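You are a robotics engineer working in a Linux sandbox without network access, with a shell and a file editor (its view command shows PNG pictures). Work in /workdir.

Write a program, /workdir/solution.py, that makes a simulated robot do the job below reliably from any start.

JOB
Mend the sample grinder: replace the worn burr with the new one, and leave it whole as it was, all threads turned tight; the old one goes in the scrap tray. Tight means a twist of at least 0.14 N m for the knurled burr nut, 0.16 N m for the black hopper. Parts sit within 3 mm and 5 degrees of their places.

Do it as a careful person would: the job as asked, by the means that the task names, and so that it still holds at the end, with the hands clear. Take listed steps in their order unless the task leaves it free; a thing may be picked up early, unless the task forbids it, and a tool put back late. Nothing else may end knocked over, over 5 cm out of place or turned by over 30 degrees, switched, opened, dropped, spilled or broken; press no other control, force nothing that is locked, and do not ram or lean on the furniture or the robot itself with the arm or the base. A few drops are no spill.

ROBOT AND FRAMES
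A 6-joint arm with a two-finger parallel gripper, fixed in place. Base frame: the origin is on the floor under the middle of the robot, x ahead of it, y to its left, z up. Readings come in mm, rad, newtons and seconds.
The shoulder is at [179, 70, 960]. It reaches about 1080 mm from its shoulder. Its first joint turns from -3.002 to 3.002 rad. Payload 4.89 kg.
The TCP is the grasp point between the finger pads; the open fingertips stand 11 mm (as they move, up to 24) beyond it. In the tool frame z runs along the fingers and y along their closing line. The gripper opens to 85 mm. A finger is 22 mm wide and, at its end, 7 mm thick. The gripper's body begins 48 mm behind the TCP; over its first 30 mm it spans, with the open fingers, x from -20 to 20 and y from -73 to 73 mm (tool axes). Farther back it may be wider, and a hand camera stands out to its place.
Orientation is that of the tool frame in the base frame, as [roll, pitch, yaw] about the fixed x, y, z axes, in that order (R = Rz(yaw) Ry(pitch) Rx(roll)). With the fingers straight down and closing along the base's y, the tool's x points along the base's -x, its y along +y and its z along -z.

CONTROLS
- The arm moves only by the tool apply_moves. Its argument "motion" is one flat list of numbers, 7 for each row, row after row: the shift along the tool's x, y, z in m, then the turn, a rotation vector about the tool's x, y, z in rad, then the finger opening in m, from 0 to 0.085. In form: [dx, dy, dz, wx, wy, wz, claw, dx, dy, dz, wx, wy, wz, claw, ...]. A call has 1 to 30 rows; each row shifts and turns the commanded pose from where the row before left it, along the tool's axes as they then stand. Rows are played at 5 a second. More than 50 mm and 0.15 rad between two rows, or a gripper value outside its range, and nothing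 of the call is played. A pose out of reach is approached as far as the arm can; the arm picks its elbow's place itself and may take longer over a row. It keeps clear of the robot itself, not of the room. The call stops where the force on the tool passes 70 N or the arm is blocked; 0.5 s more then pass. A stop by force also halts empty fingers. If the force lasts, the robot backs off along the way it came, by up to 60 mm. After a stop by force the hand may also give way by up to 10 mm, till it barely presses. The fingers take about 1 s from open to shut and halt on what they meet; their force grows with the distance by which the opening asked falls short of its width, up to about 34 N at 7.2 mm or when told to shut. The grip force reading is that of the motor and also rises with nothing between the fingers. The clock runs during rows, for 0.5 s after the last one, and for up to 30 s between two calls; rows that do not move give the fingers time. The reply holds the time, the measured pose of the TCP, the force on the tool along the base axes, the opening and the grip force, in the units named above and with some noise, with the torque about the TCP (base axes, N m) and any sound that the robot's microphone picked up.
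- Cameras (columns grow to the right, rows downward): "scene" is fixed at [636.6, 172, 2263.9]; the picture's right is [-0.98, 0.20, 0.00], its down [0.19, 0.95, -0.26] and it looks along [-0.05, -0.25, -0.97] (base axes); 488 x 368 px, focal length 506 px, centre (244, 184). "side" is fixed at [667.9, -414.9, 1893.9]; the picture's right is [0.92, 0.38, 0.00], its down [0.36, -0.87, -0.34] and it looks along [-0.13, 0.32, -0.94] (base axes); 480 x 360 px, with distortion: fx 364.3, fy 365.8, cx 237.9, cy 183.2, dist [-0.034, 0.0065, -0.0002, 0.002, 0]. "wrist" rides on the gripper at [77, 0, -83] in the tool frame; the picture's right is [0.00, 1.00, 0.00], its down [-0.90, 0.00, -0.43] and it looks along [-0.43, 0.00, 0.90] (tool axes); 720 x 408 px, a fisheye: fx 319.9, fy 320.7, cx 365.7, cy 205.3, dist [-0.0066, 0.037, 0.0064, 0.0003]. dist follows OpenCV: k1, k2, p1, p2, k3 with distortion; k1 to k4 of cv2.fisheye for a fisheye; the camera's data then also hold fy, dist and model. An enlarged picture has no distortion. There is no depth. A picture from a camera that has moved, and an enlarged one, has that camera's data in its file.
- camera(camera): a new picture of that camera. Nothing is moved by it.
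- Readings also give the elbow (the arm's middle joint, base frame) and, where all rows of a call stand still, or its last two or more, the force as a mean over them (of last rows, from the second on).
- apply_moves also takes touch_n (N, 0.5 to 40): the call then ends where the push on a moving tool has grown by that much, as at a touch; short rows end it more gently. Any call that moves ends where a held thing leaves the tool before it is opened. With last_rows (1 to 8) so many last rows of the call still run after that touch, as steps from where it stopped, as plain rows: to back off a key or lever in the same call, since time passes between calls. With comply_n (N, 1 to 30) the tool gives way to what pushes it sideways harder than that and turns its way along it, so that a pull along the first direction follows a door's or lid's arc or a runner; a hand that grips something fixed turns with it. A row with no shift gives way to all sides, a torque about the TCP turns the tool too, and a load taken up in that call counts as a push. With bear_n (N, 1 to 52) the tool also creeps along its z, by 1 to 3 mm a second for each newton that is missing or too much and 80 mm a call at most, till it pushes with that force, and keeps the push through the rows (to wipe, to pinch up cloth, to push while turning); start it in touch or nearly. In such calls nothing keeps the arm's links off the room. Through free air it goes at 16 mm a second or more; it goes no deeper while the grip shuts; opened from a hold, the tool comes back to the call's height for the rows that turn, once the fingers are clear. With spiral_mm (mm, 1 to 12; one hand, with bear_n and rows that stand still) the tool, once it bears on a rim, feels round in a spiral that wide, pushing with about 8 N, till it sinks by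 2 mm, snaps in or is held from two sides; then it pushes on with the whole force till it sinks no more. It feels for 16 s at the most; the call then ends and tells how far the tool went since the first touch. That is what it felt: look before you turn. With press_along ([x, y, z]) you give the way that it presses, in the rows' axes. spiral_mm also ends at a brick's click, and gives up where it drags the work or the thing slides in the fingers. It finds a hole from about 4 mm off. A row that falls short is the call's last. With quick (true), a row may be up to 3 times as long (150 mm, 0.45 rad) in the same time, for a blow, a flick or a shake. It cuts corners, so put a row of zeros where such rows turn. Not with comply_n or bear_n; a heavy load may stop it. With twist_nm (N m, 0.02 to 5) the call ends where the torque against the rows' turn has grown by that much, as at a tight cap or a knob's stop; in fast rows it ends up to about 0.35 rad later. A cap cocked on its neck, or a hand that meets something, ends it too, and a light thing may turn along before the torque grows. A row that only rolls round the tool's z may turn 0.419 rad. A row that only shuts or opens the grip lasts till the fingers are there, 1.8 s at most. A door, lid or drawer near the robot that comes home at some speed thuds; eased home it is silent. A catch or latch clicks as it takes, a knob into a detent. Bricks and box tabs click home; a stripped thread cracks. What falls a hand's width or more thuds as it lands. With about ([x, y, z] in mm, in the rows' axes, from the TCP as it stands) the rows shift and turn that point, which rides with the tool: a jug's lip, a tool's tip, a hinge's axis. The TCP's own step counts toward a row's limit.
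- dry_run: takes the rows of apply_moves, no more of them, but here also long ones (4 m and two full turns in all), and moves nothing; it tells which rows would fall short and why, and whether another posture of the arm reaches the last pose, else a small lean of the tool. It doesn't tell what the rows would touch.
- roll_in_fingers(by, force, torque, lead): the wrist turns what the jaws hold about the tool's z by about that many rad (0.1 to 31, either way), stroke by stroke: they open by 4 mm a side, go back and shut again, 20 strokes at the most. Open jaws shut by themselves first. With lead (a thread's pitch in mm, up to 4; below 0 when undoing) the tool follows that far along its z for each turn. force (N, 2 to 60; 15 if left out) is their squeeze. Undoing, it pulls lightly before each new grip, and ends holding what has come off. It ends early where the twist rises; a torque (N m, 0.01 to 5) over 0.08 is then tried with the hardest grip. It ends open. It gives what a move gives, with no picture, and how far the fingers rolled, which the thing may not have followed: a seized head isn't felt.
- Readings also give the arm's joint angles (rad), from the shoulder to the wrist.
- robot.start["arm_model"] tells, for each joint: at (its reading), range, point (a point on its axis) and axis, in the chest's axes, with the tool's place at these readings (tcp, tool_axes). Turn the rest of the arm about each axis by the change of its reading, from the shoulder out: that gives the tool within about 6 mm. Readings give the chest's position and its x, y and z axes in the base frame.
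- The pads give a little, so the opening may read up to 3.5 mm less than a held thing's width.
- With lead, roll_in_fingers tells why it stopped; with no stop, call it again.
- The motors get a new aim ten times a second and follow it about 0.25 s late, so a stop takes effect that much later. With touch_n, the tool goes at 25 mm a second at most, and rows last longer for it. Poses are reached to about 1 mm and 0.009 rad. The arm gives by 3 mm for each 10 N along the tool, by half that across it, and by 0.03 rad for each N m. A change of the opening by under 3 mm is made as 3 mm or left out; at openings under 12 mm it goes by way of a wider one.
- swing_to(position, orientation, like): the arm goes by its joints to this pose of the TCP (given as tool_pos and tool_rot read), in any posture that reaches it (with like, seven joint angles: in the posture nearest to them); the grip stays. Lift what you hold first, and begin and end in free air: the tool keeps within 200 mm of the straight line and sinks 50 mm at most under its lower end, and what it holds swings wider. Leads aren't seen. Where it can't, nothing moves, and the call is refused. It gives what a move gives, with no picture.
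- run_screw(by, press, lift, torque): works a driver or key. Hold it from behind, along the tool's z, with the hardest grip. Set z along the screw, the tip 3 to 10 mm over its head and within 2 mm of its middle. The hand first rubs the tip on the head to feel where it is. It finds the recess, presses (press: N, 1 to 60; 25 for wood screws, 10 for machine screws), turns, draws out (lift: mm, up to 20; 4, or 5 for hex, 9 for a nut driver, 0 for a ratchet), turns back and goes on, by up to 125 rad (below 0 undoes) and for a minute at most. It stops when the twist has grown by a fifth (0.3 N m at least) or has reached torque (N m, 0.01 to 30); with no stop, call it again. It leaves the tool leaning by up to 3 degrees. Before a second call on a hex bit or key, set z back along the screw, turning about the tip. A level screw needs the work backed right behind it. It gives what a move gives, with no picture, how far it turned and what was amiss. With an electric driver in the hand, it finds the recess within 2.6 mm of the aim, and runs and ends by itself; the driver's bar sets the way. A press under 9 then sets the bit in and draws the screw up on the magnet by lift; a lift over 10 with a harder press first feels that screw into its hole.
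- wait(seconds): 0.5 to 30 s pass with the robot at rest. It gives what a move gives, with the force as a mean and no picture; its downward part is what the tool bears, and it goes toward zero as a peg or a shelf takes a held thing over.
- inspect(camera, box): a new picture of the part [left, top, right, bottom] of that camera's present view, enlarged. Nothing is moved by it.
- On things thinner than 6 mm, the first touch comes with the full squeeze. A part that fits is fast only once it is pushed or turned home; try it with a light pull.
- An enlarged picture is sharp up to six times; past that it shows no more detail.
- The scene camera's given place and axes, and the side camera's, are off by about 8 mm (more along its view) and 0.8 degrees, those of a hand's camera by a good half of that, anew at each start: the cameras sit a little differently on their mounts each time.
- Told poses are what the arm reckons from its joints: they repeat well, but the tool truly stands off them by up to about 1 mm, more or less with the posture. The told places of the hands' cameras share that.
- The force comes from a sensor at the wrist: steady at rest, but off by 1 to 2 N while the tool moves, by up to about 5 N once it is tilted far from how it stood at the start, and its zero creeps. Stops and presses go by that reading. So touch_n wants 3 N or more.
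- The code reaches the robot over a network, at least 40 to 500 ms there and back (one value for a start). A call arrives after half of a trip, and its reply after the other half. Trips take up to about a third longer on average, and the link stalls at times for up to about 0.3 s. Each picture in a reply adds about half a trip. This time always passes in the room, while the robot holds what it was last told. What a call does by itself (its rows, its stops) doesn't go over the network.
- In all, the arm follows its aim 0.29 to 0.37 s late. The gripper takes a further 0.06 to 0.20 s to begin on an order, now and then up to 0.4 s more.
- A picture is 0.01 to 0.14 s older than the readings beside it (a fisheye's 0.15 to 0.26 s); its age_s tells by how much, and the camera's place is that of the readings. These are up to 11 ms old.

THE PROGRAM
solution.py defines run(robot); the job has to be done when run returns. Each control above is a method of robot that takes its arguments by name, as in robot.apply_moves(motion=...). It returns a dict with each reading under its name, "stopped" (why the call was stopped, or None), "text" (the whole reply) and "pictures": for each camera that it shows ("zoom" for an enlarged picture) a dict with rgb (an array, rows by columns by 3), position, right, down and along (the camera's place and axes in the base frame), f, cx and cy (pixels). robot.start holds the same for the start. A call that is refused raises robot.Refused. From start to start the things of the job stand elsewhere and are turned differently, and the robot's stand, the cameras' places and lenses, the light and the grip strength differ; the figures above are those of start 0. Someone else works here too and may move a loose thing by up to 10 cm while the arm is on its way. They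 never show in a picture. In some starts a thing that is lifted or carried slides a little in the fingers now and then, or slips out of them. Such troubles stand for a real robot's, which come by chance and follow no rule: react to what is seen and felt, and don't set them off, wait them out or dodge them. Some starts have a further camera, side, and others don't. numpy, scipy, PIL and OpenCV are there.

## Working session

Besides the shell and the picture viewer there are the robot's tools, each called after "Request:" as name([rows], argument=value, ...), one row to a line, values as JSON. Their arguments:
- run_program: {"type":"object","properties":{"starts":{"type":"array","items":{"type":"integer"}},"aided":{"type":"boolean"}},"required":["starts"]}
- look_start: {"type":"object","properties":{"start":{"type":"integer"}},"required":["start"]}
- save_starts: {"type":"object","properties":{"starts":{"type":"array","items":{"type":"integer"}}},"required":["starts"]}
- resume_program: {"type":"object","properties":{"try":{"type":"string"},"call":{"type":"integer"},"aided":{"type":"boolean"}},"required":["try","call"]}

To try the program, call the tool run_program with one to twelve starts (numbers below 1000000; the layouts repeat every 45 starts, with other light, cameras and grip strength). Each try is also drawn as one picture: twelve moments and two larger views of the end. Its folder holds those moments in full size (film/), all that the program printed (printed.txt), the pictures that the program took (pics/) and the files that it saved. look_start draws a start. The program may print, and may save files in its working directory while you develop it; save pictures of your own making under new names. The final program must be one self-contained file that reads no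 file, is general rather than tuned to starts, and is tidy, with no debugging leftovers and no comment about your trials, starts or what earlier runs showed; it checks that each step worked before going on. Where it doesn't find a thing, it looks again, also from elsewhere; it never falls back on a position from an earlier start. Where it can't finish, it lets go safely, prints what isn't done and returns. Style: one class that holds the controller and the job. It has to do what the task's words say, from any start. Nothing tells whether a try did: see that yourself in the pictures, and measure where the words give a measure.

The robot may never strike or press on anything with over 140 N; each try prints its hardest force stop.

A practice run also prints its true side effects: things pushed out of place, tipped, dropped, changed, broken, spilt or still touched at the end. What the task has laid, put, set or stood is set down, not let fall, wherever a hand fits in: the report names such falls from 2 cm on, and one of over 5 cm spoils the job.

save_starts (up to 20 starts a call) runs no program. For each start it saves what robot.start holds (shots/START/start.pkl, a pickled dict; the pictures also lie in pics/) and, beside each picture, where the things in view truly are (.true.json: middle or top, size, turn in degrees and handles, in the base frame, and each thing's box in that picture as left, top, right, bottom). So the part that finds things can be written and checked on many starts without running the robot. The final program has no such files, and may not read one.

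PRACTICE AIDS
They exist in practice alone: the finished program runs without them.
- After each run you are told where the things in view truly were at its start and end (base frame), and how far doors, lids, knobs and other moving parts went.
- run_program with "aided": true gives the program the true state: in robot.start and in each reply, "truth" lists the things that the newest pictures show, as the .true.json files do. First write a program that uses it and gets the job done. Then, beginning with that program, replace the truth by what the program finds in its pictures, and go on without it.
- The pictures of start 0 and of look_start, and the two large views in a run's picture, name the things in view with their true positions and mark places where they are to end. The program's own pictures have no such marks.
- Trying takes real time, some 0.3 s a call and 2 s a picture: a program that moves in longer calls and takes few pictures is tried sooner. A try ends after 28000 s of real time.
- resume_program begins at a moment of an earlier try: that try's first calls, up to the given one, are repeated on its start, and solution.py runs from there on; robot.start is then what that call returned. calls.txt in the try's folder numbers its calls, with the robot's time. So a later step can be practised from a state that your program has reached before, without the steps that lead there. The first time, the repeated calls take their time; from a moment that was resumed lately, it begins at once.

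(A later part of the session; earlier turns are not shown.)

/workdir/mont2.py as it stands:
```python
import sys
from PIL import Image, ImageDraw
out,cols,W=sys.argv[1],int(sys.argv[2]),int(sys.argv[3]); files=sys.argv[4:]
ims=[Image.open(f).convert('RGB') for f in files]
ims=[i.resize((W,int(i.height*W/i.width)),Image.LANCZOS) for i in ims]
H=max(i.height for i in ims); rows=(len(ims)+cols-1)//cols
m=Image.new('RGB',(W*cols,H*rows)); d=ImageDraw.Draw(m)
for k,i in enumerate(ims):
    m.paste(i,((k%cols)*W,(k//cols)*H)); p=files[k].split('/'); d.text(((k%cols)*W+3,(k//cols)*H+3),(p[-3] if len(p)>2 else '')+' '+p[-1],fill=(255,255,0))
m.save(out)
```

```bash
cd /workdir; for s in 76 106; do echo == $s; awk '/> fit ring/{p=1} /> fit hopper/{p=0} p' runs/032_start$s/log.txt | cut -c1-210; done
```

```text
== 76
 240  514.3 > fit ring
 240  514.3 > look_at_grinder
 242  516.5    m nut r=0.87 q=0.95 c=(770.0 -306.0 1091.3) n=(0.0 0.0) err(-1.0 -0.0 -0.2) truetilt 0 (0.06 0.84)True
 242  516.5 < look_at_grinder axis (769.9 -306.0 910.1)
 242  516.5 > pick ring
 242  516.5 > find_loose ring
 245  520.0    m ring r=0.98 q=1.00 c=(613.6 -402.3 941.8) n=(0.0 0.0) err(-0.4 -0.3 -0.2) truetilt 0 (0.79 -0.15)True
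 247  523.8    m ring r=0.97 q=1.00 c=(613.8 -401.9 942.2) n=(0.0 0.0) err(-0.2 0.1 0.2) truetilt 0 (0.93 -0.07)True
 252  539.2 > look_in_hand
 253  539.2    m ring r=0.89 q=0.98 c=(770.0 -305.9 1147.6) n=(0.0 0.3) err(0.0 0.0 0.6) truetilt 0 (0.82 -0.09)True
 254  539.2    m ring r=0.90 q=0.97 c=(770.0 -305.9 1147.5) n=(0.0 0.3) err(0.0 -0.0 0.5) truetilt 0 (0.87 -0.08)True
 254  539.2 < look_in_hand True foot (0.2 -0.1 34.9) n (0.1 0.0)
 254  539.2 > insert ring (-0.8)
 256  547.8    ~ {'touch_n': 4.0} stopped in row 22: touch p (770.2 -306.7 1082.8) F (0.1 -0.1 0.8) op 50.7
 257  549.1    ~ {'touch_n': 4.0} stopped in row 3: touch p (770.2 -306.7 1082.8) F (0.4 0.2 0.7) op 50.7
 258  555.6    ~ {'bear_n': 8, 'spiral_mm': 3} the tool went since the first touch: [1.3, 0.6, 0.1] | stopped in row 4: it sank and bears again, or is held from two sides p (771.5 -306.1 1083.0) F (-1.3 -0.8 1.
 259  556.9    ~ {'touch_n': 4.0} stopped in row 3: touch p (771.3 -306.0 1082.9) F (-0.3 -0.4 1.2) op 50.7
 260  561.8    ~ {'bear_n': 8, 'spiral_mm': 5} the tool went since the first touch: [-1.8, 0.0, 0.3] | stopped in row 4: it sank and bears again, or is held from two sides p (769.4 -306.2 1083.1) F (1.9 -0.3 0.
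 261  563.1    ~ {'touch_n': 4.0} stopped in row 3: touch p (769.5 -306.4 1083.0) F (0.9 0.1 0.7) op 50.7
 261  563.1 ! insert InterruptedError('the ring does not go on')
 261  563.1 ! fit InterruptedError('the ring does not go on')
 261  563.1 > clear_hand
 262  564.9 > fit ring
 262  564.9 > look_at_grinder
 264  567.2    m nut r=0.89 q=0.97 c=(770.3 -305.9 1091.5) n=(0.0 0.0) err(-0.7 0.1 -0.0) truetilt 0 (0.06 0.79)True
 264  567.2 < look_at_grinder axis (770.3 -305.8 910.1)
 265  569.8 > look_in_hand
 266  569.8    m ring r=0.91 q=0.98 c=(770.9 -306.1 1145.4) n=(0.3 -0.2) err(-0.2 -0.1 0.4) truetilt 0 (0.78 -0.08)True
 267  569.8    m ring r=0.91 q=0.98 c=(770.9 -306.2 1145.3) n=(0.3 -0.1) err(-0.2 -0.1 0.3) truetilt 0 (0.80 -0.08)True
 267  569.8 < look_in_hand True foot (0.2 0.0 37.8) n (-0.1 0.0)
 267  569.8 > insert ring (-0.7)
 269  578.8    ~ {'touch_n': 4.0} stopped in row 23: touch p (770.4 -305.6 1082.9) F (-0.1 0.0 1.1) op 50.7
 269  578.8 < insert foot-axis (0.0 0.4 135.0) F (-0.1 0.0 1.1) aimerr (0.1 0.4 -0.2)
 273  583.7    m ring r=0.98 q=0.99 c=(770.2 -305.4 1076.9) n=(0.2 0.1) err(0.2 0.6 -0.1) truetilt 0 (0.92 -0.11)True
== 106
 239  479.5 > fit ring
 239  479.5 > look_at_grinder
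 241  481.4    m nut r=0.87 q=0.97 c=(531.6 -321.2 1090.8) n=(0.0 0.0) err(-0.4 0.8 -0.7) truetilt 0 (0.06 0.81)True
 241  481.4 < look_at_grinder axis (531.6 -321.2 909.7)
 241  481.4 > pick ring
 241  481.4 > find_loose ring
 244  484.6    m ring r=0.98 q=1.00 c=(688.8 -393.0 942.1) n=(0.0 0.0) err(-0.2 0.0 0.1) truetilt 0 (0.73 -0.13)True
 246  488.8    m ring r=0.95 q=1.00 c=(688.1 -393.5 942.2) n=(0.0 0.0) err(-0.9 -0.5 0.2) truetilt 0 (0.75 -0.14)True
 251  503.4 > look_in_hand
 252  503.4    m ring r=0.89 q=0.99 c=(531.0 -321.4 1148.1) n=(0.0 -0.5) err(-0.0 -0.2 0.1) truetilt 0 (0.81 -0.12)True
 253  503.4    m ring r=0.89 q=0.98 c=(530.9 -321.4 1148.0) n=(0.1 -0.6) err(-0.1 -0.2 0.0) truetilt 0 (0.79 -0.13)True
 253  503.4 < look_in_hand True foot (-0.1 0.3 34.5) n (0.4 -0.2)
 253  503.4 > insert ring (1.2)
 255  511.6    ~ {'touch_n': 4.0} stopped in row 21: touch p (532.1 -322.2 1084.1) F (1.0 0.4 0.9) op 50.7
 256  512.8    ~ {'touch_n': 4.0} stopped in row 3: touch p (532.1 -321.8 1084.1) F (0.8 0.4 0.9) op 50.7
 257  530.1    ~ {'bear_n': 8, 'spiral_mm': 3} the tool went since the first touch: [-0.3, -0.9, 0.1] p (531.8 -322.7 1084.2) F (1.4 0.9 4.4) op 50.7
 258  531.3    ~ {'touch_n': 4.0} stopped in row 2: touch p (531.8 -322.6 1084.3) F (1.0 0.4 1.1) op 50.7
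 259  537.1    ~ {'bear_n': 8, 'spiral_mm': 5} the tool went since the first touch: [0.0, 1.4, 0.3] | stopped in row 4: it sank and bears again, or is held from two sides p (531.7 -321.3 1084.1) F (0.8 -0.6 0.2
 260  538.3    ~ {'touch_n': 4.0} stopped in row 3: touch p (531.5 -321.7 1084.0) F (1.1 -0.1 0.7) op 50.7
 260  538.3 ! insert InterruptedError('the ring does not go on')
 260  538.3 ! fit InterruptedError('the ring does not go on')
 260  538.3 > clear_hand
 261  540.0 > fit ring
 261  540.0 > look_at_grinder
 263  542.2    m nut r=0.87 q=1.00 c=(532.2 -322.3 1091.8) n=(0.0 0.0) err(-0.8 -0.3 0.3) truetilt 0 (0.13 1.01)True
 263  542.2 < look_at_grinder axis (532.2 -322.3 909.7)
 264  544.5 > look_in_hand
 265  544.5    m ring r=0.90 q=0.99 c=(532.5 -322.5 1143.4) n=(0.1 -0.4) err(-0.6 -0.4 -0.6) truetilt 0 (0.80 -0.13)True
 266  544.5    m ring r=0.90 q=0.99 c=(532.5 -322.5 1143.4) n=(0.0 -0.4) err(-0.5 -0.4 -0.6) truetilt 0 (0.82 -0.13)True
 266  544.5 < look_in_hand True foot (-0.2 0.4 38.9) n (0.5 -0.2)
 266  544.5 > insert ring (1.1)
 268  553.3    ~ {'touch_n': 4.0} stopped in row 23: touch p (532.8 -322.9 1084.1) F (0.7 0.0 -0.1) op 50.7
 268  553.3 < insert foot-axis (0.3 -0.4 135.5) F (0.7 0.0 -0.1) aimerr (0.4 -0.5 0.3)
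 272  557.9    m ring r=0.95 q=0.97 c=(532.5 -322.4 1076.8) n=(-0.0 -0.0) err(-0.5 0.6 -0.2) truetilt 0 (0.78 -0.14)True
```

```bash
cd /workdir && echo == 112; awk '/> fit nut/{p=1} /> fit ring/{p=0} p' runs/032_start112/log.txt | cut -c1-230 | head -70; echo == 115; grep -n "tray" runs/032_start115/log.txt | cut -c1-200
```

```text
== 112
 172  369.0 > fit nut
 172  369.0 > look_at_grinder
 174  371.0    m neck r=0.93 q=1.00 c=(708.8 -268.0 1056.8) n=(0.0 0.0) vs axis(0.5 -0.1 -0.4) (-0.17 -0.23)True
 174  371.0 < look_at_grinder axis (708.8 -268.0 910.6)
 174  371.0 > pick nut
 174  371.0 > find_loose nut
 177  376.9    m nut r=0.62 q=0.96 c=(909.1 -187.7 954.1) n=(0.0 0.0) err(81.1 -4.7 29.6) truetilt 0 (0.24 0.33)False
 178  376.9    m nut r=0.86 q=0.95 c=(828.4 -183.9 923.0) n=(0.0 0.0) err(0.4 -0.9 -1.5) truetilt 0 (0.05 0.81)True
 179  383.0    ~ {} stopped in row 20: the force on the tool passed its limit at 78 N (the readings are from after the stop) p (827.8 -185.0 1008.1) F (0.4 -1.0 3.0) op 47.9
 179  383.0 ! pick InterruptedError('stopped in row 20: the force on the tool passed its limit at 78 N (the readings are from after the stop); the commanded pose is now the measured one')
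 179  383.0 ! fit InterruptedError('stopped in row 20: the force on the tool passed its limit at 78 N (the readings are from after the stop); the commanded pose is now the measured one')
 179  383.0 > clear_hand
 181  387.0 > fit nut
 181  387.0 > pick nut
 181  387.0 > find_loose nut
 184  392.5    m nut r=0.63 q=0.97 c=(908.9 -187.8 954.4) n=(0.0 0.0) err(80.9 -4.8 29.9) truetilt 0 (0.25 0.34)False
 185  392.5    m nut r=0.87 q=1.00 c=(828.1 -183.9 923.7) n=(0.0 0.0) err(0.1 -0.9 -0.8) truetilt 0 (0.06 0.83)True
 187  399.4    m nut r=0.74 q=0.98 c=(827.5 -184.2 924.1) n=(0.0 0.0) err(-0.5 -1.2 -0.4) truetilt 0 (0.09 0.95)True
 189  402.8    ~ {'touch_n': 5.0} stopped in row 3: touch p (829.3 -185.0 971.6) F (-0.7 0.4 2.8) op 40.5
 189  402.8 ! pick InterruptedError('the fingers met something on their way to the nut')
 189  402.8 ! fit InterruptedError('the fingers met something on their way to the nut')
 189  402.8 > clear_hand
 191  407.4 > fit nut
 191  407.4 > pick nut
 191  407.4 > find_loose nut
 194  413.0    m nut r=0.62 q=0.97 c=(909.3 -187.8 954.2) n=(0.0 0.0) err(81.3 -4.8 29.7) truetilt 0 (0.24 0.33)False
 195  413.0    m nut r=0.88 q=0.98 c=(828.4 -183.8 923.3) n=(0.0 0.0) err(0.4 -0.8 -1.2) truetilt 0 (0.06 0.84)True
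 197  419.2    m nut r=0.62 q=0.82 c=(828.0 -184.2 924.2) n=(0.0 0.0) err(0.0 -1.2 -0.3) truetilt 0 (0.05 0.90)True
 202  432.2 > look_in_hand
 203  432.2    m nut r=0.87 q=1.00 c=(709.0 -267.9 1126.1) n=(0.2 0.2) err(-0.1 -0.9 -0.4) truetilt 0 (0.09 0.94)True
 204  432.2    m nut r=0.86 q=1.00 c=(708.9 -267.8 1126.3) n=(0.2 0.2) err(-0.1 -0.9 -0.2) truetilt 0 (0.10 0.97)True
 204  432.2 < look_in_hand True foot (-0.0 -0.3 26.4) n (0.1 -0.1)
 204  432.2 > insert nut (0.0)
 206  436.8    ~ {'touch_n': 4.0} stopped in row 6: touch p (708.5 -267.6 1111.0) F (-0.5 -0.5 0.6) op 20.4
 206  436.8 < insert foot-axis (-0.4 0.1 174.1) F (-0.5 -0.5 0.6) aimerr (-0.5 0.1 -0.2)
 206  436.8 > screw_on nut
 207  440.1    roll 2.7 p-axis (-0.2 0.3 199.9) F (-0.7 -0.2 0.2) Tz 0.03 op 20.4 gf 40.1
 212  452.1    roll 5.5 p-axis (0.0 0.2 198.3) F (-0.5 -0.2 0.1) Tz 0.03 op 20.4 gf 32.5
 217  464.7    roll 5.5 p-axis (-0.1 0.3 196.7) F (-0.4 0.1 -0.1) Tz 0.03 op 20.7 gf 33.6
 222  477.5    roll 5.5 p-axis (-0.5 0.2 195.7) F (-0.6 0.1 -0.1) Tz 0.02 op 20.7 gf 31.7
 227  490.2    roll 5.5 p-axis (-0.3 0.4 194.4) F (-0.5 0.2 -0.1) Tz 0.03 op 20.1 gf 40.3
 233  507.3    roll 5.5 p-axis (-0.3 0.4 193.7) F (-0.3 0.8 0.1) Tz 0.04 op 20.4 gf 33.1
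 239  524.2    roll 5.5 p-axis (0.0 0.3 192.7) F (-0.8 -0.3 0.3) Tz 0.03 op 20.7 gf 33.3
 244  536.3    ~ {'twist_nm': 0.08} stopped in row 16: the torque grew by the amount asked p (708.2 -267.7 1103.1) F (-0.6 -0.3 -0.1) op 20.4
 244  536.3    roll 5.5 p-axis (-0.6 0.3 192.5) F (-0.6 -0.3 -0.1) Tz -0.01 op 20.4 gf 32.1
 244  536.3    . stop at (0.000)
 244  536.3 > tighten nut
 252  546.3    . torque (0.073)
 253  547.3    . torque (0.113)
 254  548.4    . torque (0.143)
 255  549.4    . torque (0.153)
 256  550.4    . torque (0.163)
 257  551.5    . torque (0.163)
 258  552.5    . torque (0.133)
 259  553.5    . torque (0.093)
 260  554.5    . torque (0.063)
 261  555.5    . torque (0.033)
 262  556.5    . torque (0.053)
 263  557.5    . torque (0.143)
 264  558.6    . torque (0.203)
 265  559.6    . torque (0.213)
 266  560.6    . torque (0.203)
 267  561.7    . torque (0.273)
 268  562.7    . torque (0.283)
 272  567.5    m nut r=0.78 q=0.93 c=(708.9 -267.9 1090.3) n=(0.0 0.0) err(-0.1 0.1 -1.2) truetilt 0 (0.09 0.92)True
== 115
13:  30   47.3    . tray (1.145)
15:  33   56.3 < prepare card ('(597.2 -531.3 909.7)', '(0.06 -1.00)', 1.91) true [599.0, -624.0, 1043.0] tray (659.2 -201.8 931.7) 1.15 true [658.0, -201.0, 914.0]
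82: 133  272.6 > find_tray
83: 135  275.3    . tray (1.118)
84: 135  275.3 < find_tray tray (654.2 -191.8 931.7) 1.12 true [655.0, -191.0, 914.0]
88: 141  288.9 > put_in_tray
95: 147  302.0 > find_tray
96: 149  305.1    . tray (1.004)
97: 149  305.1 < find_tray tray (654.2 -191.8 931.7) 1.00 true [655.0, -191.0, 914.0]
197: 312  605.2 > find_tray
198: 314  608.8    . tray (1.087)
199: 314  608.8 < find_tray tray (656.7 -191.8 931.7) 1.09 true [655.0, -191.0, 914.0]
```

```bash
cd /workdir && sed -n 14,95p runs/032_start112/log.txt | grep -v "roll \|torque" | cut -c1-200; echo; echo ==115; sed -n 14,90p runs/032_start115/log.txt | grep -v "roll \|torque" | cut -c1-200; ls runs/032_start112/pics | sed -n 30,60p; grep -n "^17[5-9]\|^18[0-9]" runs/032_start112/calls.txt | cut -c1-150
```

```text
  33   60.5    m new burr r=0.96 q=1.00 c=(855.3 -36.6 929.3) n=(0.0 0.0) err(1.3 -0.6 -4.7) truetilt 0 (-0.20 -0.37)True
  33   60.5 < prepare card ('(780.5 -358.0 910.6)', '(0.02 -1.00)', 1.8) true [779.0, -451.0, 1043.0] tray (916.0 -190.5 932.6) 1.08 true [918.0, -190.0, 914.0]
  33   60.5 > remove hopper
  33   60.5 > find_spot hopper
  35   63.3    . bare (0.753)
  35   63.3 > look_at_grinder (-2.8)
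  37   70.0    m nut r=0.92 q=1.00 c=(708.3 -268.2 1091.1) n=(0.0 0.0) err(-0.7 -0.2 -0.4) truetilt 0 (0.06 0.82)True
  37   70.0 < look_at_grinder axis (708.4 -268.2 910.6)
  40   79.0 > unscrew hopper
  53  110.6 > put_aside
  53  110.6 > set_down (756.5 -76.0 910.6) (2.8) (7.0)
  54  116.0 > look_in_hand
  55  116.0    m hopper r=0.74 q=0.98 c=(756.3 -76.2 1018.1) n=(0.1 -0.1) err(0.2 -0.1 -0.4) truetilt 0 (-0.13 -0.22)True
  56  116.0    m hopper r=0.76 q=0.97 c=(756.4 -76.2 1018.2) n=(0.0 -0.1) err(0.4 -0.2 -0.3) truetilt 0 (-0.15 -0.21)True
  56  116.0 < look_in_hand True foot (1.2 0.1 72.6) n (-0.1 0.1)
  57  120.9    ~ {'touch_n': 4.0} stopped in row 13: touch p (756.7 -75.4 983.0) F (0.2 0.6 0.3) op 57.6
  59  123.9 > remove ring
  59  123.9 > find_spot ring
  61  130.0    . bare (0.994)
  61  130.0 > look_at_grinder (0.0)
  63  133.2    m nut r=0.92 q=1.00 c=(708.3 -268.1 1091.1) n=(0.0 0.0) err(-0.7 -0.1 -0.4) truetilt 0 (0.05 0.81)True
  63  133.2 < look_at_grinder axis (708.2 -268.1 910.6)
  67  145.0 > put_aside
  67  145.0 > set_down (636.5 -88.0 910.6) (-0.0) (7.0)
  68  150.5 > look_in_hand
  69  150.5    m ring r=0.88 q=0.98 c=(637.2 -88.1 965.1) n=(0.1 -0.3) err(0.2 -0.0 -0.9) truetilt 0 (0.83 -0.08)True
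  70  150.5    m ring r=0.89 q=0.98 c=(637.2 -88.1 965.1) n=(0.1 -0.3) err(0.2 -0.0 -0.9) truetilt 0 (0.80 -0.11)True
  70  150.5 < look_in_hand True foot (0.1 -0.2 34.6) n (-0.0 -0.2)
  71  154.9    ~ {'touch_n': 4.0} stopped in row 12: touch p (637.5 -88.2 945.0) F (0.1 0.0 0.4) op 52.0
  73  157.7 > remove nut
  73  157.7 > find_spot nut
  75  161.2    . bare (0.520)
  77  163.5    . bare (0.000)
  79  166.0    . bare (1.000)
  79  166.0 > look_at_grinder (-2.8)
  81  172.3    m nut r=0.90 q=1.00 c=(708.3 -268.0 1091.1) n=(0.0 0.0) err(-0.7 0.0 -0.4) truetilt 0 (0.07 0.87)True
  81  172.3 < look_at_grinder axis (708.4 -268.0 910.6)
  84  179.7 > unscrew nut
 117  257.1 > put_aside
 117  257.1 > set_down (828.5 -184.0 910.6) (-2.4) (7.0)
 119  268.1 > look_in_hand
 120  268.1    m nut r=0.75 q=0.97 c=(827.7 -183.9 949.1) n=(0.4 -0.3) err(-0.3 -0.9 -0.4) truetilt 0 (0.11 1.00)True
 121  268.1    m nut r=0.72 q=0.97 c=(827.7 -183.9 949.1) n=(0.4 -0.4) err(-0.3 -0.8 -0.4) truetilt 0 (0.09 0.95)True
 121  268.1 < look_in_hand True foot (-0.2 0.2 26.3) n (0.1 0.5)
 122  272.3    ~ {'touch_n': 4.0} stopped in row 13: touch p (828.0 -183.5 936.1) F (-0.3 0.0 0.8) op 20.1
 124  275.1 > discard worn burr
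 124  275.1 > find_tray
 126  280.6    . tray (1.038)
 126  280.6 < find_tray tray (918.5 -190.5 932.6) 1.04 true [918.0, -190.0, 914.0]
 126  280.6 > look_at_grinder (0.0)
 128  283.6    m neck r=0.95 q=1.00 c=(708.2 -267.9 1057.2) n=(0.0 0.0) vs axis(-0.2 0.1 -0.0) (-0.17 -0.24)True
 128  283.6 < look_at_grinder axis (708.2 -267.9 910.6)
 132  294.4 > put_in_tray
 132  294.4 > set_down (918.5 -190.5 914.6) (0.3)
 133  299.7 > look_in_hand
 134  299.7    m worn burr r=0.83 q=1.00 c=(918.3 -190.1 961.5) n=(0.7 -0.3) err(0.2 -0.1 -0.5) truetilt 0 (0.27 0.43)True
 135  299.7    m worn burr r=0.80 q=0.99 c=(918.0 -190.1 961.8) n=(0.9 -0.5) err(-0.1 0.0 -0.1) truetilt 0 (0.26 0.45)True
 135  299.7 < look_in_hand True foot (1.3 -0.0 27.8) n (-1.0 -0.4)
 136  304.2    ~ {'touch_n': 4.0} stopped in row 13: touch p (919.2 -190.0 942.2) F (-0.5 -0.3 0.8) op 33.2
 138  307.1 > find_tray
 140  310.1    . tray (1.037)
 140  310.1 < find_tray tray (918.5 -188.0 932.6) 1.04 true [918.0, -190.0, 914.0]
 141  310.1    m worn burr r=0.91 q=0.95 c=(920.9 -190.6 934.6) n=(0.0 0.0) err(1.9 -0.6 -3.4) truetilt 0 (0.24 0.33)True
 141  310.1 > fit new burr
 141  310.1 > look_at_grinder
 143  313.7    m neck r=0.93 q=1.00 c=(708.3 -267.9 1057.2) n=(0.0 0.0) vs axis(0.0 0.0 -0.1) (-0.18 -0.24)True
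 143  313.7 < look_at_grinder axis (708.3 -267.9 910.6)
 143  313.7 > pick new burr
 143  313.7 > find_loose new burr
 146  317.2    m new burr r=0.96 q=1.00 c=(855.3 -36.3 929.3) n=(0.0 0.0) err(1.3 -0.3 -4.7) truetilt 0 (-0.20 -0.37)True
 148  322.3    m new burr r=0.37 q=0.81 c=(854.5 -34.6 930.9) n=(0.0 0.0) err(0.5 1.4 -3.1) truetilt 0 (-0.20 -0.38)True
 148  322.3 ! pick InterruptedError('the new burr is no longer where it was')

==115
  33   56.3    m new burr r=0.89 q=1.00 c=(469.8 -252.2 928.9) n=(0.0 0.0) err(0.8 -0.2 -5.1) truetilt 0 (-0.18 -0.26)True
  33   56.3 < prepare card ('(597.2 -531.3 909.7)', '(0.06 -1.00)', 1.91) true [599.0, -624.0, 1043.0] tray (659.2 -201.8 931.7) 1.15 true [658.0, -201.0, 914.0]
  33   56.3 > remove hopper
  33   56.3 > find_spot hopper
  35   60.6    . bare (0.753)
  35   60.6 > look_at_grinder (-2.8)
  37   66.8    m nut r=0.94 q=1.00 c=(549.3 -429.4 1091.2) n=(0.0 0.0) err(0.3 0.6 -0.3) truetilt 0 (0.01 0.70)True
  37   66.8 < look_at_grinder axis (549.3 -429.4 909.7)
  40   75.3 > unscrew hopper
  53  104.9 > put_aside
  53  104.9 > set_down (741.2 -381.3 909.7) (2.8) (7.0)
  54  110.2 > look_in_hand
  55  110.2    m hopper r=0.74 q=0.98 c=(740.5 -380.6 1019.1) n=(-0.5 -0.3) err(-0.1 0.7 -0.4) truetilt 0 (-0.11 -0.24)True
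  56  110.2    m hopper r=0.75 q=0.97 c=(740.4 -380.4 1018.8) n=(-0.4 -0.4) err(-0.3 0.9 -0.7) truetilt 0 (-0.09 -0.21)True
  56  110.2 < look_in_hand True foot (-0.9 -0.3 72.1) n (0.2 0.3)
  57  114.5    ~ {'touch_n': 4.0} stopped in row 12: touch p (741.7 -381.7 981.9) F (-0.1 0.5 0.7) op 57.2
  59  117.3 > remove ring
  59  117.3 > find_spot ring
  61  123.2    . bare (0.987)
  61  123.2 > look_at_grinder (0.0)
  63  125.9    m nut r=0.93 q=1.00 c=(549.2 -429.1 1091.7) n=(0.0 0.0) err(0.2 0.9 0.2) truetilt 0 (0.06 0.83)True
  63  125.9 < look_at_grinder axis (549.2 -429.1 909.7)
  67  137.0 > put_aside
  67  137.0 > set_down (717.2 -477.3 909.7) (-0.4) (7.0)
  68  142.1 > look_in_hand
  69  142.1    m ring r=0.92 q=0.99 c=(717.8 -476.9 966.6) n=(-0.1 0.3) err(0.8 1.1 -0.4) truetilt 0 (0.76 -0.11)True
  70  142.1    m ring r=0.92 q=0.99 c=(717.8 -476.9 966.3) n=(-0.1 0.3) err(0.8 1.0 0.3) truetilt 0 (0.77 -0.10)True
  70  142.1 < look_in_hand True foot (0.6 0.6 34.1) n (-0.1 -0.2)
  71  146.3    ~ {'touch_n': 4.0} stopped in row 12: touch p (717.2 -477.5 944.1) F (-0.6 0.4 1.0) op 52.0
  73  148.9 > remove nut
  73  148.9 > find_spot nut
  75  151.7    . bare (0.075)
  77  153.7    . bare (0.993)
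  77  153.7 > look_at_grinder (-2.8)
  79  159.9    m nut r=0.92 q=1.00 c=(549.0 -429.5 1091.1) n=(0.0 0.0) err(0.0 0.5 -0.4) truetilt 0 (0.07 0.86)True
  79  159.9 < look_at_grinder axis (549.0 -429.5 909.7)
  82  167.0 > unscrew nut
 115  240.7 > put_aside
 115  240.7 > set_down (633.2 -297.3 909.7) (-1.2) (7.0)
 117  249.5 > look_in_hand
 118  249.5    m nut r=0.74 q=0.98 c=(635.3 -297.5 963.0) n=(-2.0 1.4) err(0.6 0.3 -0.5) truetilt 3 (0.07 0.92)True
 119  249.5    m nut r=0.71 q=0.98 c=(635.3 -297.5 963.0) n=(-2.0 1.3) err(0.6 0.3 -0.5) truetilt 3 (0.06 0.89)True
 119  249.5 < look_in_hand True foot (0.5 0.4 25.9) n (-0.1 0.1)
 120  251.4    ~ {'touch_n': 4.0} stopped in row 2: touch p (635.3 -298.6 973.5) F (-1.4 0.2 2.3) op 20.0
 120  251.4 > look_in_hand
 121  251.4    m nut r=0.74 q=0.98 c=(636.4 -298.5 962.6) n=(-2.2 1.4) err(0.7 0.3 0.1) truetilt 3 (0.07 0.91)True
 122  251.4    m nut r=0.70 q=0.97 c=(636.4 -298.5 962.7) n=(-2.2 1.4) err(0.7 0.3 0.2) truetilt 3 (0.06 0.89)True
 122  251.4 < look_in_hand True foot (0.6 0.4 25.9) n (-0.1 0.3)
 123  253.6 > find_spot nut
 125  258.7    . bare (0.297)
 127  262.6    . bare (1.000)
 127  262.6 > set_down (525.2 -273.3 909.7) (0.0) (15.0)
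 128  266.2 > look_in_hand
 129  266.2    m nut r=0.82 q=0.99 c=(526.1 -273.2 948.8) n=(-0.2 0.2) err(0.1 0.8 0.3) truetilt 0 (0.07 0.92)True
 130  266.2    m nut r=0.80 q=0.99 c=(526.1 -273.1 949.0) n=(-0.3 0.2) err(0.1 0.9 0.5) truetilt 0 (0.07 0.91)True
 130  266.2 < look_in_hand True foot (0.0 1.1 25.8) n (0.1 0.1)
 131  270.0    ~ {'touch_n': 4.0} stopped in row 12: touch p (525.0 -274.3 935.8) F (0.3 0.3 0.4) op 20.0
 133  272.6 > discard worn burr
 133  272.6 > find_tray
 135  275.3    . tray (1.118)
 135  275.3 < find_tray tray (654.2 -191.8 931.7) 1.12 true [655.0, -191.0, 914.0]
 135  275.3 > look_at_grinder (0.0)
 137  278.8    m neck r=0.96 q=1.00 c=(549.0 -429.0 1057.6) n=(0.0 0.0) vs axis(-0.1 0.5 1.2) (-0.17 -0.24)True
 137  278.8 < look_at_grinder axis (549.0 -429.0 909.7)
 141  288.9 > put_in_tray
 141  288.9 > set_down (654.2 -191.8 913.7) (-0.6)
 142  295.6 > look_in_hand
023_zoom.png
025_zoom.json
025_zoom.png
028_zoom.json
028_zoom.png
034_wrist.json
034_wrist.png
037_wrist.json
037_wrist.png
040_wrist.json
040_wrist.png
041_zoom.json
041_zoom.png
043_wrist.json
043_wrist.png
046_zoom.json
046_zoom.png
071_zoom.json
071_zoom.png
072_zoom.json
072_zoom.png
079_wrist.json
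079_wrist.png
081_zoom.json
081_zoom.png
089_zoom.json
089_zoom.png
090_zoom.json
090_zoom.png
096_wrist.json
096_wrist.png
175:175 376.9 s apply_moves
176:176 377.1 s camera
177:177 377.4 s inspect
178:178 377.6 s inspect
179:179 383.0 s apply_moves
180:180 384.6 s apply_moves
181:181 387.0 s apply_moves
182:182 392.5 s apply_moves
183:183 392.7 s camera
184:184 393.0 s inspect
185:185 393.2 s inspect
186:186 399.4 s apply_moves
187:187 399.6 s inspect
188:188 401.5 s apply_moves
189:189 402.8 s apply_moves
```

```bash
cd /workdir && ls runs/032_start112/pics | grep png | tr '\n' ' '; echo; ls runs/032_start112/film; ls runs/032_start115/pics | grep png | tr '\n' ' '; echo; ls runs/032_start115; ls runs/032_start115/film; sed -n 112,124p runs/032_start115/calls.txt
```

```text
000_scene.png 000_side.png 000_wrist.png 002_scene.png 004_wrist.png 005_zoom.png 009_wrist.png 010_zoom.png 012_wrist.png 013_zoom.png 016_wrist.png 017_zoom.png 019_wrist.png 020_zoom.png 023_zoom.png 025_zoom.png 028_zoom.png 034_wrist.png 037_wrist.png 040_wrist.png 041_zoom.png 043_wrist.png 046_zoom.png 071_zoom.png 072_zoom.png 079_wrist.png 081_zoom.png 089_zoom.png 090_zoom.png 096_wrist.png 098_wrist.png 100_wrist.png 103_zoom.png 149_zoom.png 150_zoom.png 156_wrist.png 158_zoom.png 165_zoom.png 166_zoom.png 172_wrist.png 173_zoom.png 175_zoom.png 177_wrist.png 178_zoom.png 181_zoom.png 185_wrist.png 186_zoom.png 188_zoom.png 195_zoom.png 196_zoom.png 207_zoom.png 209_zoom.png 211_wrist.png 212_zoom.png 213_zoom.png 219_wrist.png 220_zoom.png 221_zoom.png 224_zoom.png 230_wrist.png 231_zoom.png 232_zoom.png 234_zoom.png 241_zoom.png 242_zoom.png 315_zoom.png 317_zoom.png 319_wrist.png 320_zoom.png 322_zoom.png 329_zoom.png 330_zoom.png 337_zoom.png 339_zoom.png 342_wrist.png 343_zoom.png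 345_zoom.png 351_zoom.png 352_zoom.png 385_zoom.png 387_wrist.png 388_zoom.png 
00_0s.png
01_21s.png
02_70s.png
03_95s.png
04_122s.png
05_161s.png
06_230s.png
07_291s.png
08_359s.png
09_445s.png
10_613s.png
11_709s.png
000_scene.png 000_side.png 000_wrist.png 002_scene.png 004_wrist.png 005_zoom.png 008_wrist.png 009_zoom.png 011_wrist.png 012_zoom.png 015_wrist.png 016_zoom.png 018_wrist.png 019_zoom.png 022_zoom.png 024_zoom.png 027_zoom.png 033_wrist.png 036_wrist.png 039_wrist.png 040_zoom.png 042_wrist.png 045_zoom.png 069_zoom.png 070_zoom.png 077_wrist.png 080_zoom.png 088_zoom.png 089_zoom.png 095_wrist.png 097_wrist.png 100_zoom.png 146_zoom.png 147_zoom.png 149_zoom.png 150_zoom.png 154_wrist.png 156_wrist.png 158_zoom.png 159_zoom.png 165_wrist.png 167_zoom.png 174_zoom.png 175_zoom.png 181_wrist.png 182_zoom.png 184_zoom.png 187_wrist.png 188_zoom.png 190_zoom.png 197_zoom.png 198_zoom.png 205_zoom.png 207_zoom.png 209_wrist.png 210_zoom.png 213_zoom.png 219_zoom.png 220_zoom.png 284_zoom.png 286_zoom.png 288_wrist.png 289_zoom.png 291_zoom.png 297_zoom.png 298_zoom.png 305_zoom.png 307_zoom.png 309_wrist.png 310_zoom.png 312_zoom.png 319_zoom.png 320_zoom.png 357_zoom.png 359_wrist.png 360_zoom.png 
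calls.txt
film
film.png
log.txt
meas.pkl
pics
printed.txt
solution.py
survey.pkl
00_0s.png
01_25s.png
02_67s.png
03_92s.png
04_117s.png
05_152s.png
06_204s.png
07_254s.png
08_312s.png
09_387s.png
10_511s.png
11_612s.png
112 234.7 s apply_moves
113 238.2 s apply_moves
114 239.4 s apply_moves
115 240.7 s apply_moves
116 247.6 s apply_moves
117 249.5 s apply_moves
118 249.6 s inspect
119 250.3 s inspect
120 251.4 s apply_moves
121 251.5 s inspect
122 252.2 s inspect
123 253.6 s apply_moves
124 258.7 s apply_moves
```

View /workdir/runs/032_start112/film.png

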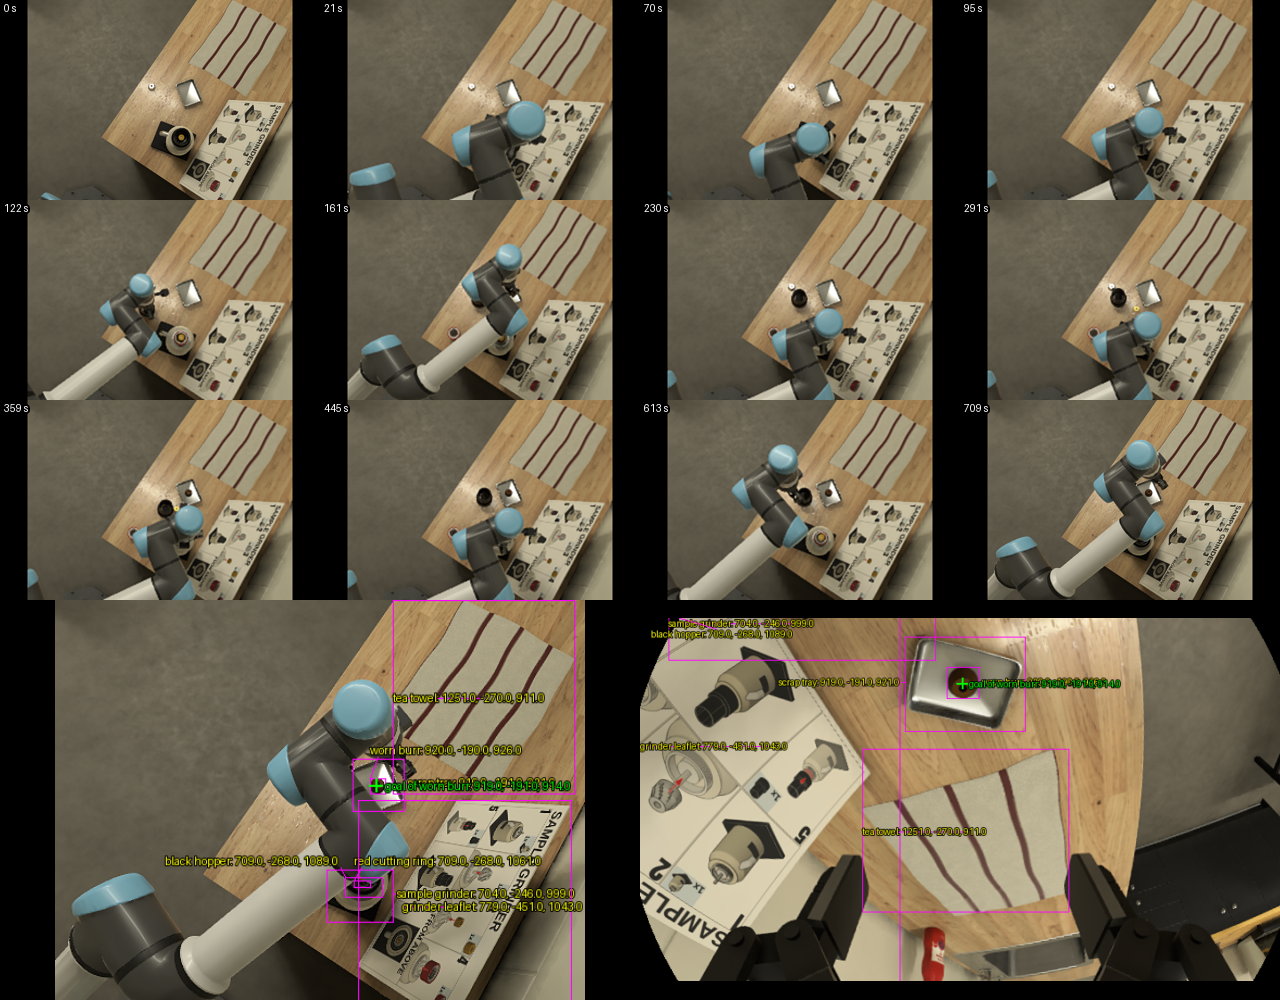

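```bash
cd /workdir && sed -n 93,125p runs/032_start112/log.txt | grep -v "roll \|torque" | cut -c1-200; grep -n "m hopper" runs/032_start112/log.txt | cut -c1-160; P=runs/032_start112/pics; python3 mont2.py m.png 3 560 $P/177_wrist.png $P/185_wrist.png $P/211_wrist.png $P/219_wrist.png $P/230_wrist.png $P/342_wrist.png
```

```text
 146  317.2    m new burr r=0.96 q=1.00 c=(855.3 -36.3 929.3) n=(0.0 0.0) err(1.3 -0.3 -4.7) truetilt 0 (-0.20 -0.37)True
 148  322.3    m new burr r=0.37 q=0.81 c=(854.5 -34.6 930.9) n=(0.0 0.0) err(0.5 1.4 -3.1) truetilt 0 (-0.20 -0.38)True
 148  322.3 ! pick InterruptedError('the new burr is no longer where it was')
 148  322.3 ! fit InterruptedError('the new burr is no longer where it was')
 148  322.3 > clear_hand
 150  327.2 > fit new burr
 150  327.2 > pick new burr
 150  327.2 > find_loose new burr
 153  331.7    m new burr r=0.96 q=1.00 c=(855.2 -36.5 929.4) n=(0.0 0.0) err(1.2 -0.5 -4.6) truetilt 0 (-0.20 -0.37)True
 155  337.4    m new burr r=0.73 q=0.99 c=(853.4 -37.7 931.7) n=(0.0 0.0) err(-0.6 -1.7 -2.3) truetilt 0 (-0.18 -0.22)True
 160  352.5 > look_in_hand
 161  352.5    m new burr r=0.71 q=1.00 c=(708.5 -268.3 1136.0) n=(-1.3 -0.8) err(0.7 -0.1 -0.0) truetilt 0 (-0.17 -0.20)True
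 162  352.5    m new burr r=0.74 q=1.00 c=(708.5 -268.2 1136.1) n=(-1.4 -0.8) err(0.8 -0.0 0.1) truetilt 0 (-0.17 -0.20)True
 162  352.5 < look_in_hand True foot (0.8 0.1 25.3) n (-1.7 -0.3)
 162  352.5 > insert new burr (-2.0)
 164  357.2    ~ {'touch_n': 4.0} stopped in row 6: touch p (708.8 -267.3 1107.8) F (0.4 0.1 -1.5) op 33.7
 165  358.6    ~ {'touch_n': 4.0} stopped in row 4: touch p (709.0 -267.6 1105.6) F (0.0 0.6 -1.4) op 33.7
 166  360.4    ~ {'touch_n': 4.0} stopped in row 5: touch p (709.0 -267.4 1097.4) F (0.8 0.5 -1.7) op 33.7
 167  363.1    ~ {'touch_n': 4.0} stopped in row 9: touch p (709.3 -267.8 1078.7) F (-0.6 0.0 -0.3) op 33.7
 167  363.1 < insert foot-axis (1.1 0.1 142.9) F (-0.6 0.0 -0.3) aimerr (0.3 -0.4 0.1)
 172  369.0    m new burr r=0.76 q=0.96 c=(707.2 -268.3 1074.5) n=(0.0 0.0) err(-0.8 -1.3 -2.5) truetilt 0 (-0.17 -0.22)True
 172  369.0 > fit nut
 172  369.0 > look_at_grinder
 174  371.0    m neck r=0.93 q=1.00 c=(708.8 -268.0 1056.8) n=(0.0 0.0) vs axis(0.5 -0.1 -0.4) (-0.17 -0.23)True
 174  371.0 < look_at_grinder axis (708.8 -268.0 910.6)
 174  371.0 > pick nut
 174  371.0 > find_loose nut
 177  376.9    m nut r=0.62 q=0.96 c=(909.1 -187.7 954.1) n=(0.0 0.0) err(81.1 -4.7 29.6) truetilt 0 (0.24 0.33)False
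 178  376.9    m nut r=0.86 q=0.95 c=(828.4 -183.9 923.0) n=(0.0 0.0) err(0.4 -0.9 -1.5) truetilt 0 (0.05 0.81)True
 179  383.0    ~ {} stopped in row 20: the force on the tool passed its limit at 78 N (the readings are from after the stop) p (827.8 -185.0 1008.1) F (0.4 -1.0 3.0) op 47.9
 179  383.0 ! pick InterruptedError('stopped in row 20: the force on the tool passed its limit at 78 N (the readings are from after the stop); the commanded pose is now the measured one')
 179  383.0 ! fit InterruptedError('stopped in row 20: the force on the tool passed its limit at 78 N (the readings are from after the stop); the commanded pose is now the measured one')
 179  383.0 > clear_hand
29:  55  116.0    m hopper r=0.74 q=0.98 c=(756.3 -76.2 1018.1) n=(0.1 -0.1) err(0.2 -0.1 -0.4) truetilt 0 (-0.13 -0.22)True
30:  56  116.0    m hopper r=0.76 q=0.97 c=(756.4 -76.2 1018.2) n=(0.0 -0.1) err(0.4 -0.2 -0.3) truetilt 0 (-0.15 -0.21)True
202: 298  612.8    m hopper r=0.87 q=1.00 c=(838.1 -112.7 995.4) n=(0.0 0.0) err(0.1 0.3 0.9) truetilt 0 (-0.16 -0.27)True
203: 300  616.0    m hopper r=0.85 q=0.98 c=(837.9 -113.3 995.0) n=(0.0 0.0) err(-0.1 -0.3 0.5) truetilt 0 (-0.14 -0.24)True
205: 306  631.7    m hopper r=0.64 q=0.99 c=(709.5 -268.5 1201.1) n=(-0.1 0.2) err(-0.4 -0.7 -0.4) truetilt 0 (-0.14 -0.19)True
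206: 307  631.7    m hopper r=0.68 q=0.98 c=(709.4 -268.5 1201.2) n=(-0.1 0.2) err(-0.6 -0.7 -0.3) truetilt 0 (-0.14 -0.20)True
224: 338  701.8    m hopper r=0.78 q=0.99 c=(708.2 -267.9 1131.4) n=(0.1 0.3) err(-0.9 -0.1 -0.1) truetilt 0 (-0.16 -0.24)True
```

View /workdir/m.png

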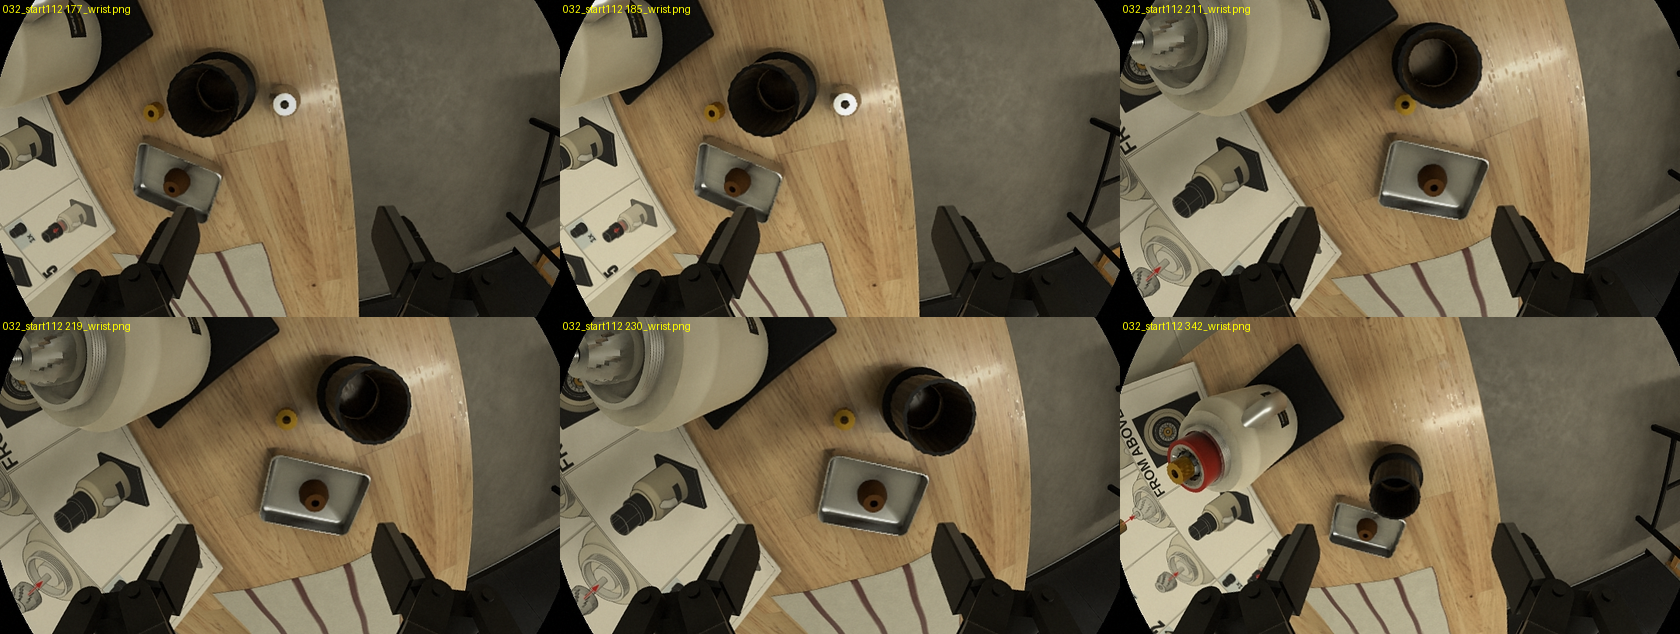

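```bash
cd /workdir && cat > solution.py <<'EOF'
import numpy as np
def run(robot):
    print(robot.start['text'])
    r=robot.wait(seconds=1); print(r['text'])
    for c in ('scene','side','wrist'):
        robot.camera(camera=c)
EOF
```

```text
(no output)
```

Request:
resume_program(try="runs/032_start115", call=117, aided=true)

```text
start 115: the program ran to its end; ended at 252 s after 4 calls; force stops 0; side effects: sg nut is still touched; sg hopper is still touched; picture: runs/033_start115/film.png
truly, at the start (base frame, mm): sample grinder middle [553.0, -407.0, 999.0], turned 170.0 degrees; new burr middle [469.0, -252.0, 922.0], turned 154.0 degrees; red cutting ring middle [549.0, -430.0, 1061.0], turned 170.0 degrees; knurled burr nut middle [549.0, -430.0, 1084.0], turned 170.0 degrees; black hopper middle [549.0, -430.0, 1088.0], turned 170.0 degrees; worn burr middle [549.0, -430.0, 1065.0], turned 170.0 degrees; scrap top [658.0, -201.0, 914.0], turned 175.0 degrees
truly, at the end (base frame, mm): sample grinder middle [553.0, -407.0, 999.0], turned 170.0 degrees; new burr middle [469.0, -252.0, 922.0], turned 154.0 degrees; red cutting ring middle [717.0, -478.0, 926.0], turned 154.0 degrees; knurled burr nut middle [635.0, -298.0, 955.0], turned 2.0 degrees; black hopper middle [694.0, -314.0, 953.0], turned 52.0 degrees; worn burr middle [549.0, -430.0, 1065.0], turned 170.0 degrees; scrap top [658.0, -201.0, 914.0], turned 175.0 degrees; scrap tray middle [658.0, -201.0, 921.0], turned 175.0 degrees; top sink unit drawer middle [796.0, -372.0, 777.0], slid to 0.0 (shut 0.0, open 475.0); grinder leaflet middle [599.0, -624.0, 1043.0], turned -178.0 degrees; second sink unit drawer middle [796.0, -372.0, 633.0], slid to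 0.0 (shut 0.0, open 475.0); tea towel middle [1051.0, -420.0, 911.0], its own corners [[846.0, -262.0, 911.0], [843.0, -563.0, 911.0], [1246.0, -572.0, 911.0], [1248.0, -271.0, 911.0]], 100% lying open
truly, parts that move: top sink unit drawer slides from 0 (shut) to 475 (open) mm: 0 at the start, 0 to 0 on the way, 0 at the end; second sink unit drawer slides from 0 (shut) to 475 (open) mm: 0 at the start, 0 to 0 on the way, 0 at the end
t: 249.5
tool_pos: [634.2, -297.7, 973.6]
tool_rot: [3.098, 0.012, 1.258]
contact_force: [1.3, 1.6, 28.0]
mean force: [0.58, 1.25, 26.79]
ft_torque: [-0.35, -0.85, 0.06]
opening: 20.0
grip_force: 37.2
joint angles: [-0.689, 0.38, 0.0, 1.566, 1.99, 1.566, 1.194]
elbow: [187.0, -94.9, 1354.9]
joints allow a turn about the tool's z of: [1.745, -4.189]
chest position: [-0.3, 0.4, 959.9]
chest axes: [[1.0, 0.0, 0.0006], [0.0, 1.0, -0.0003], [-0.0006, 0.0003, 1.0]]
t: 251.1
tool_pos: [634.2, -297.7, 973.6]
tool_rot: [3.098, 0.012, 1.258]
contact_force: [1.0, 1.3, 27.9]
mean force: [1.07, 1.54, 27.84]
ft_torque: [-0.31, -0.88, 0.07]
opening: 20.0
grip_force: 36.5
joint angles: [-0.689, 0.38, 0.0, 1.566, 1.99, 1.566, 1.194]
elbow: [186.1, -94.7, 1354.9]
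chest position: [-0.3, 0.4, 959.9]
chest axes: [[1.0, 0.0, 0.0006], [0.0, 1.0, -0.0003], [-0.0006, 0.0003, 1.0]]
```

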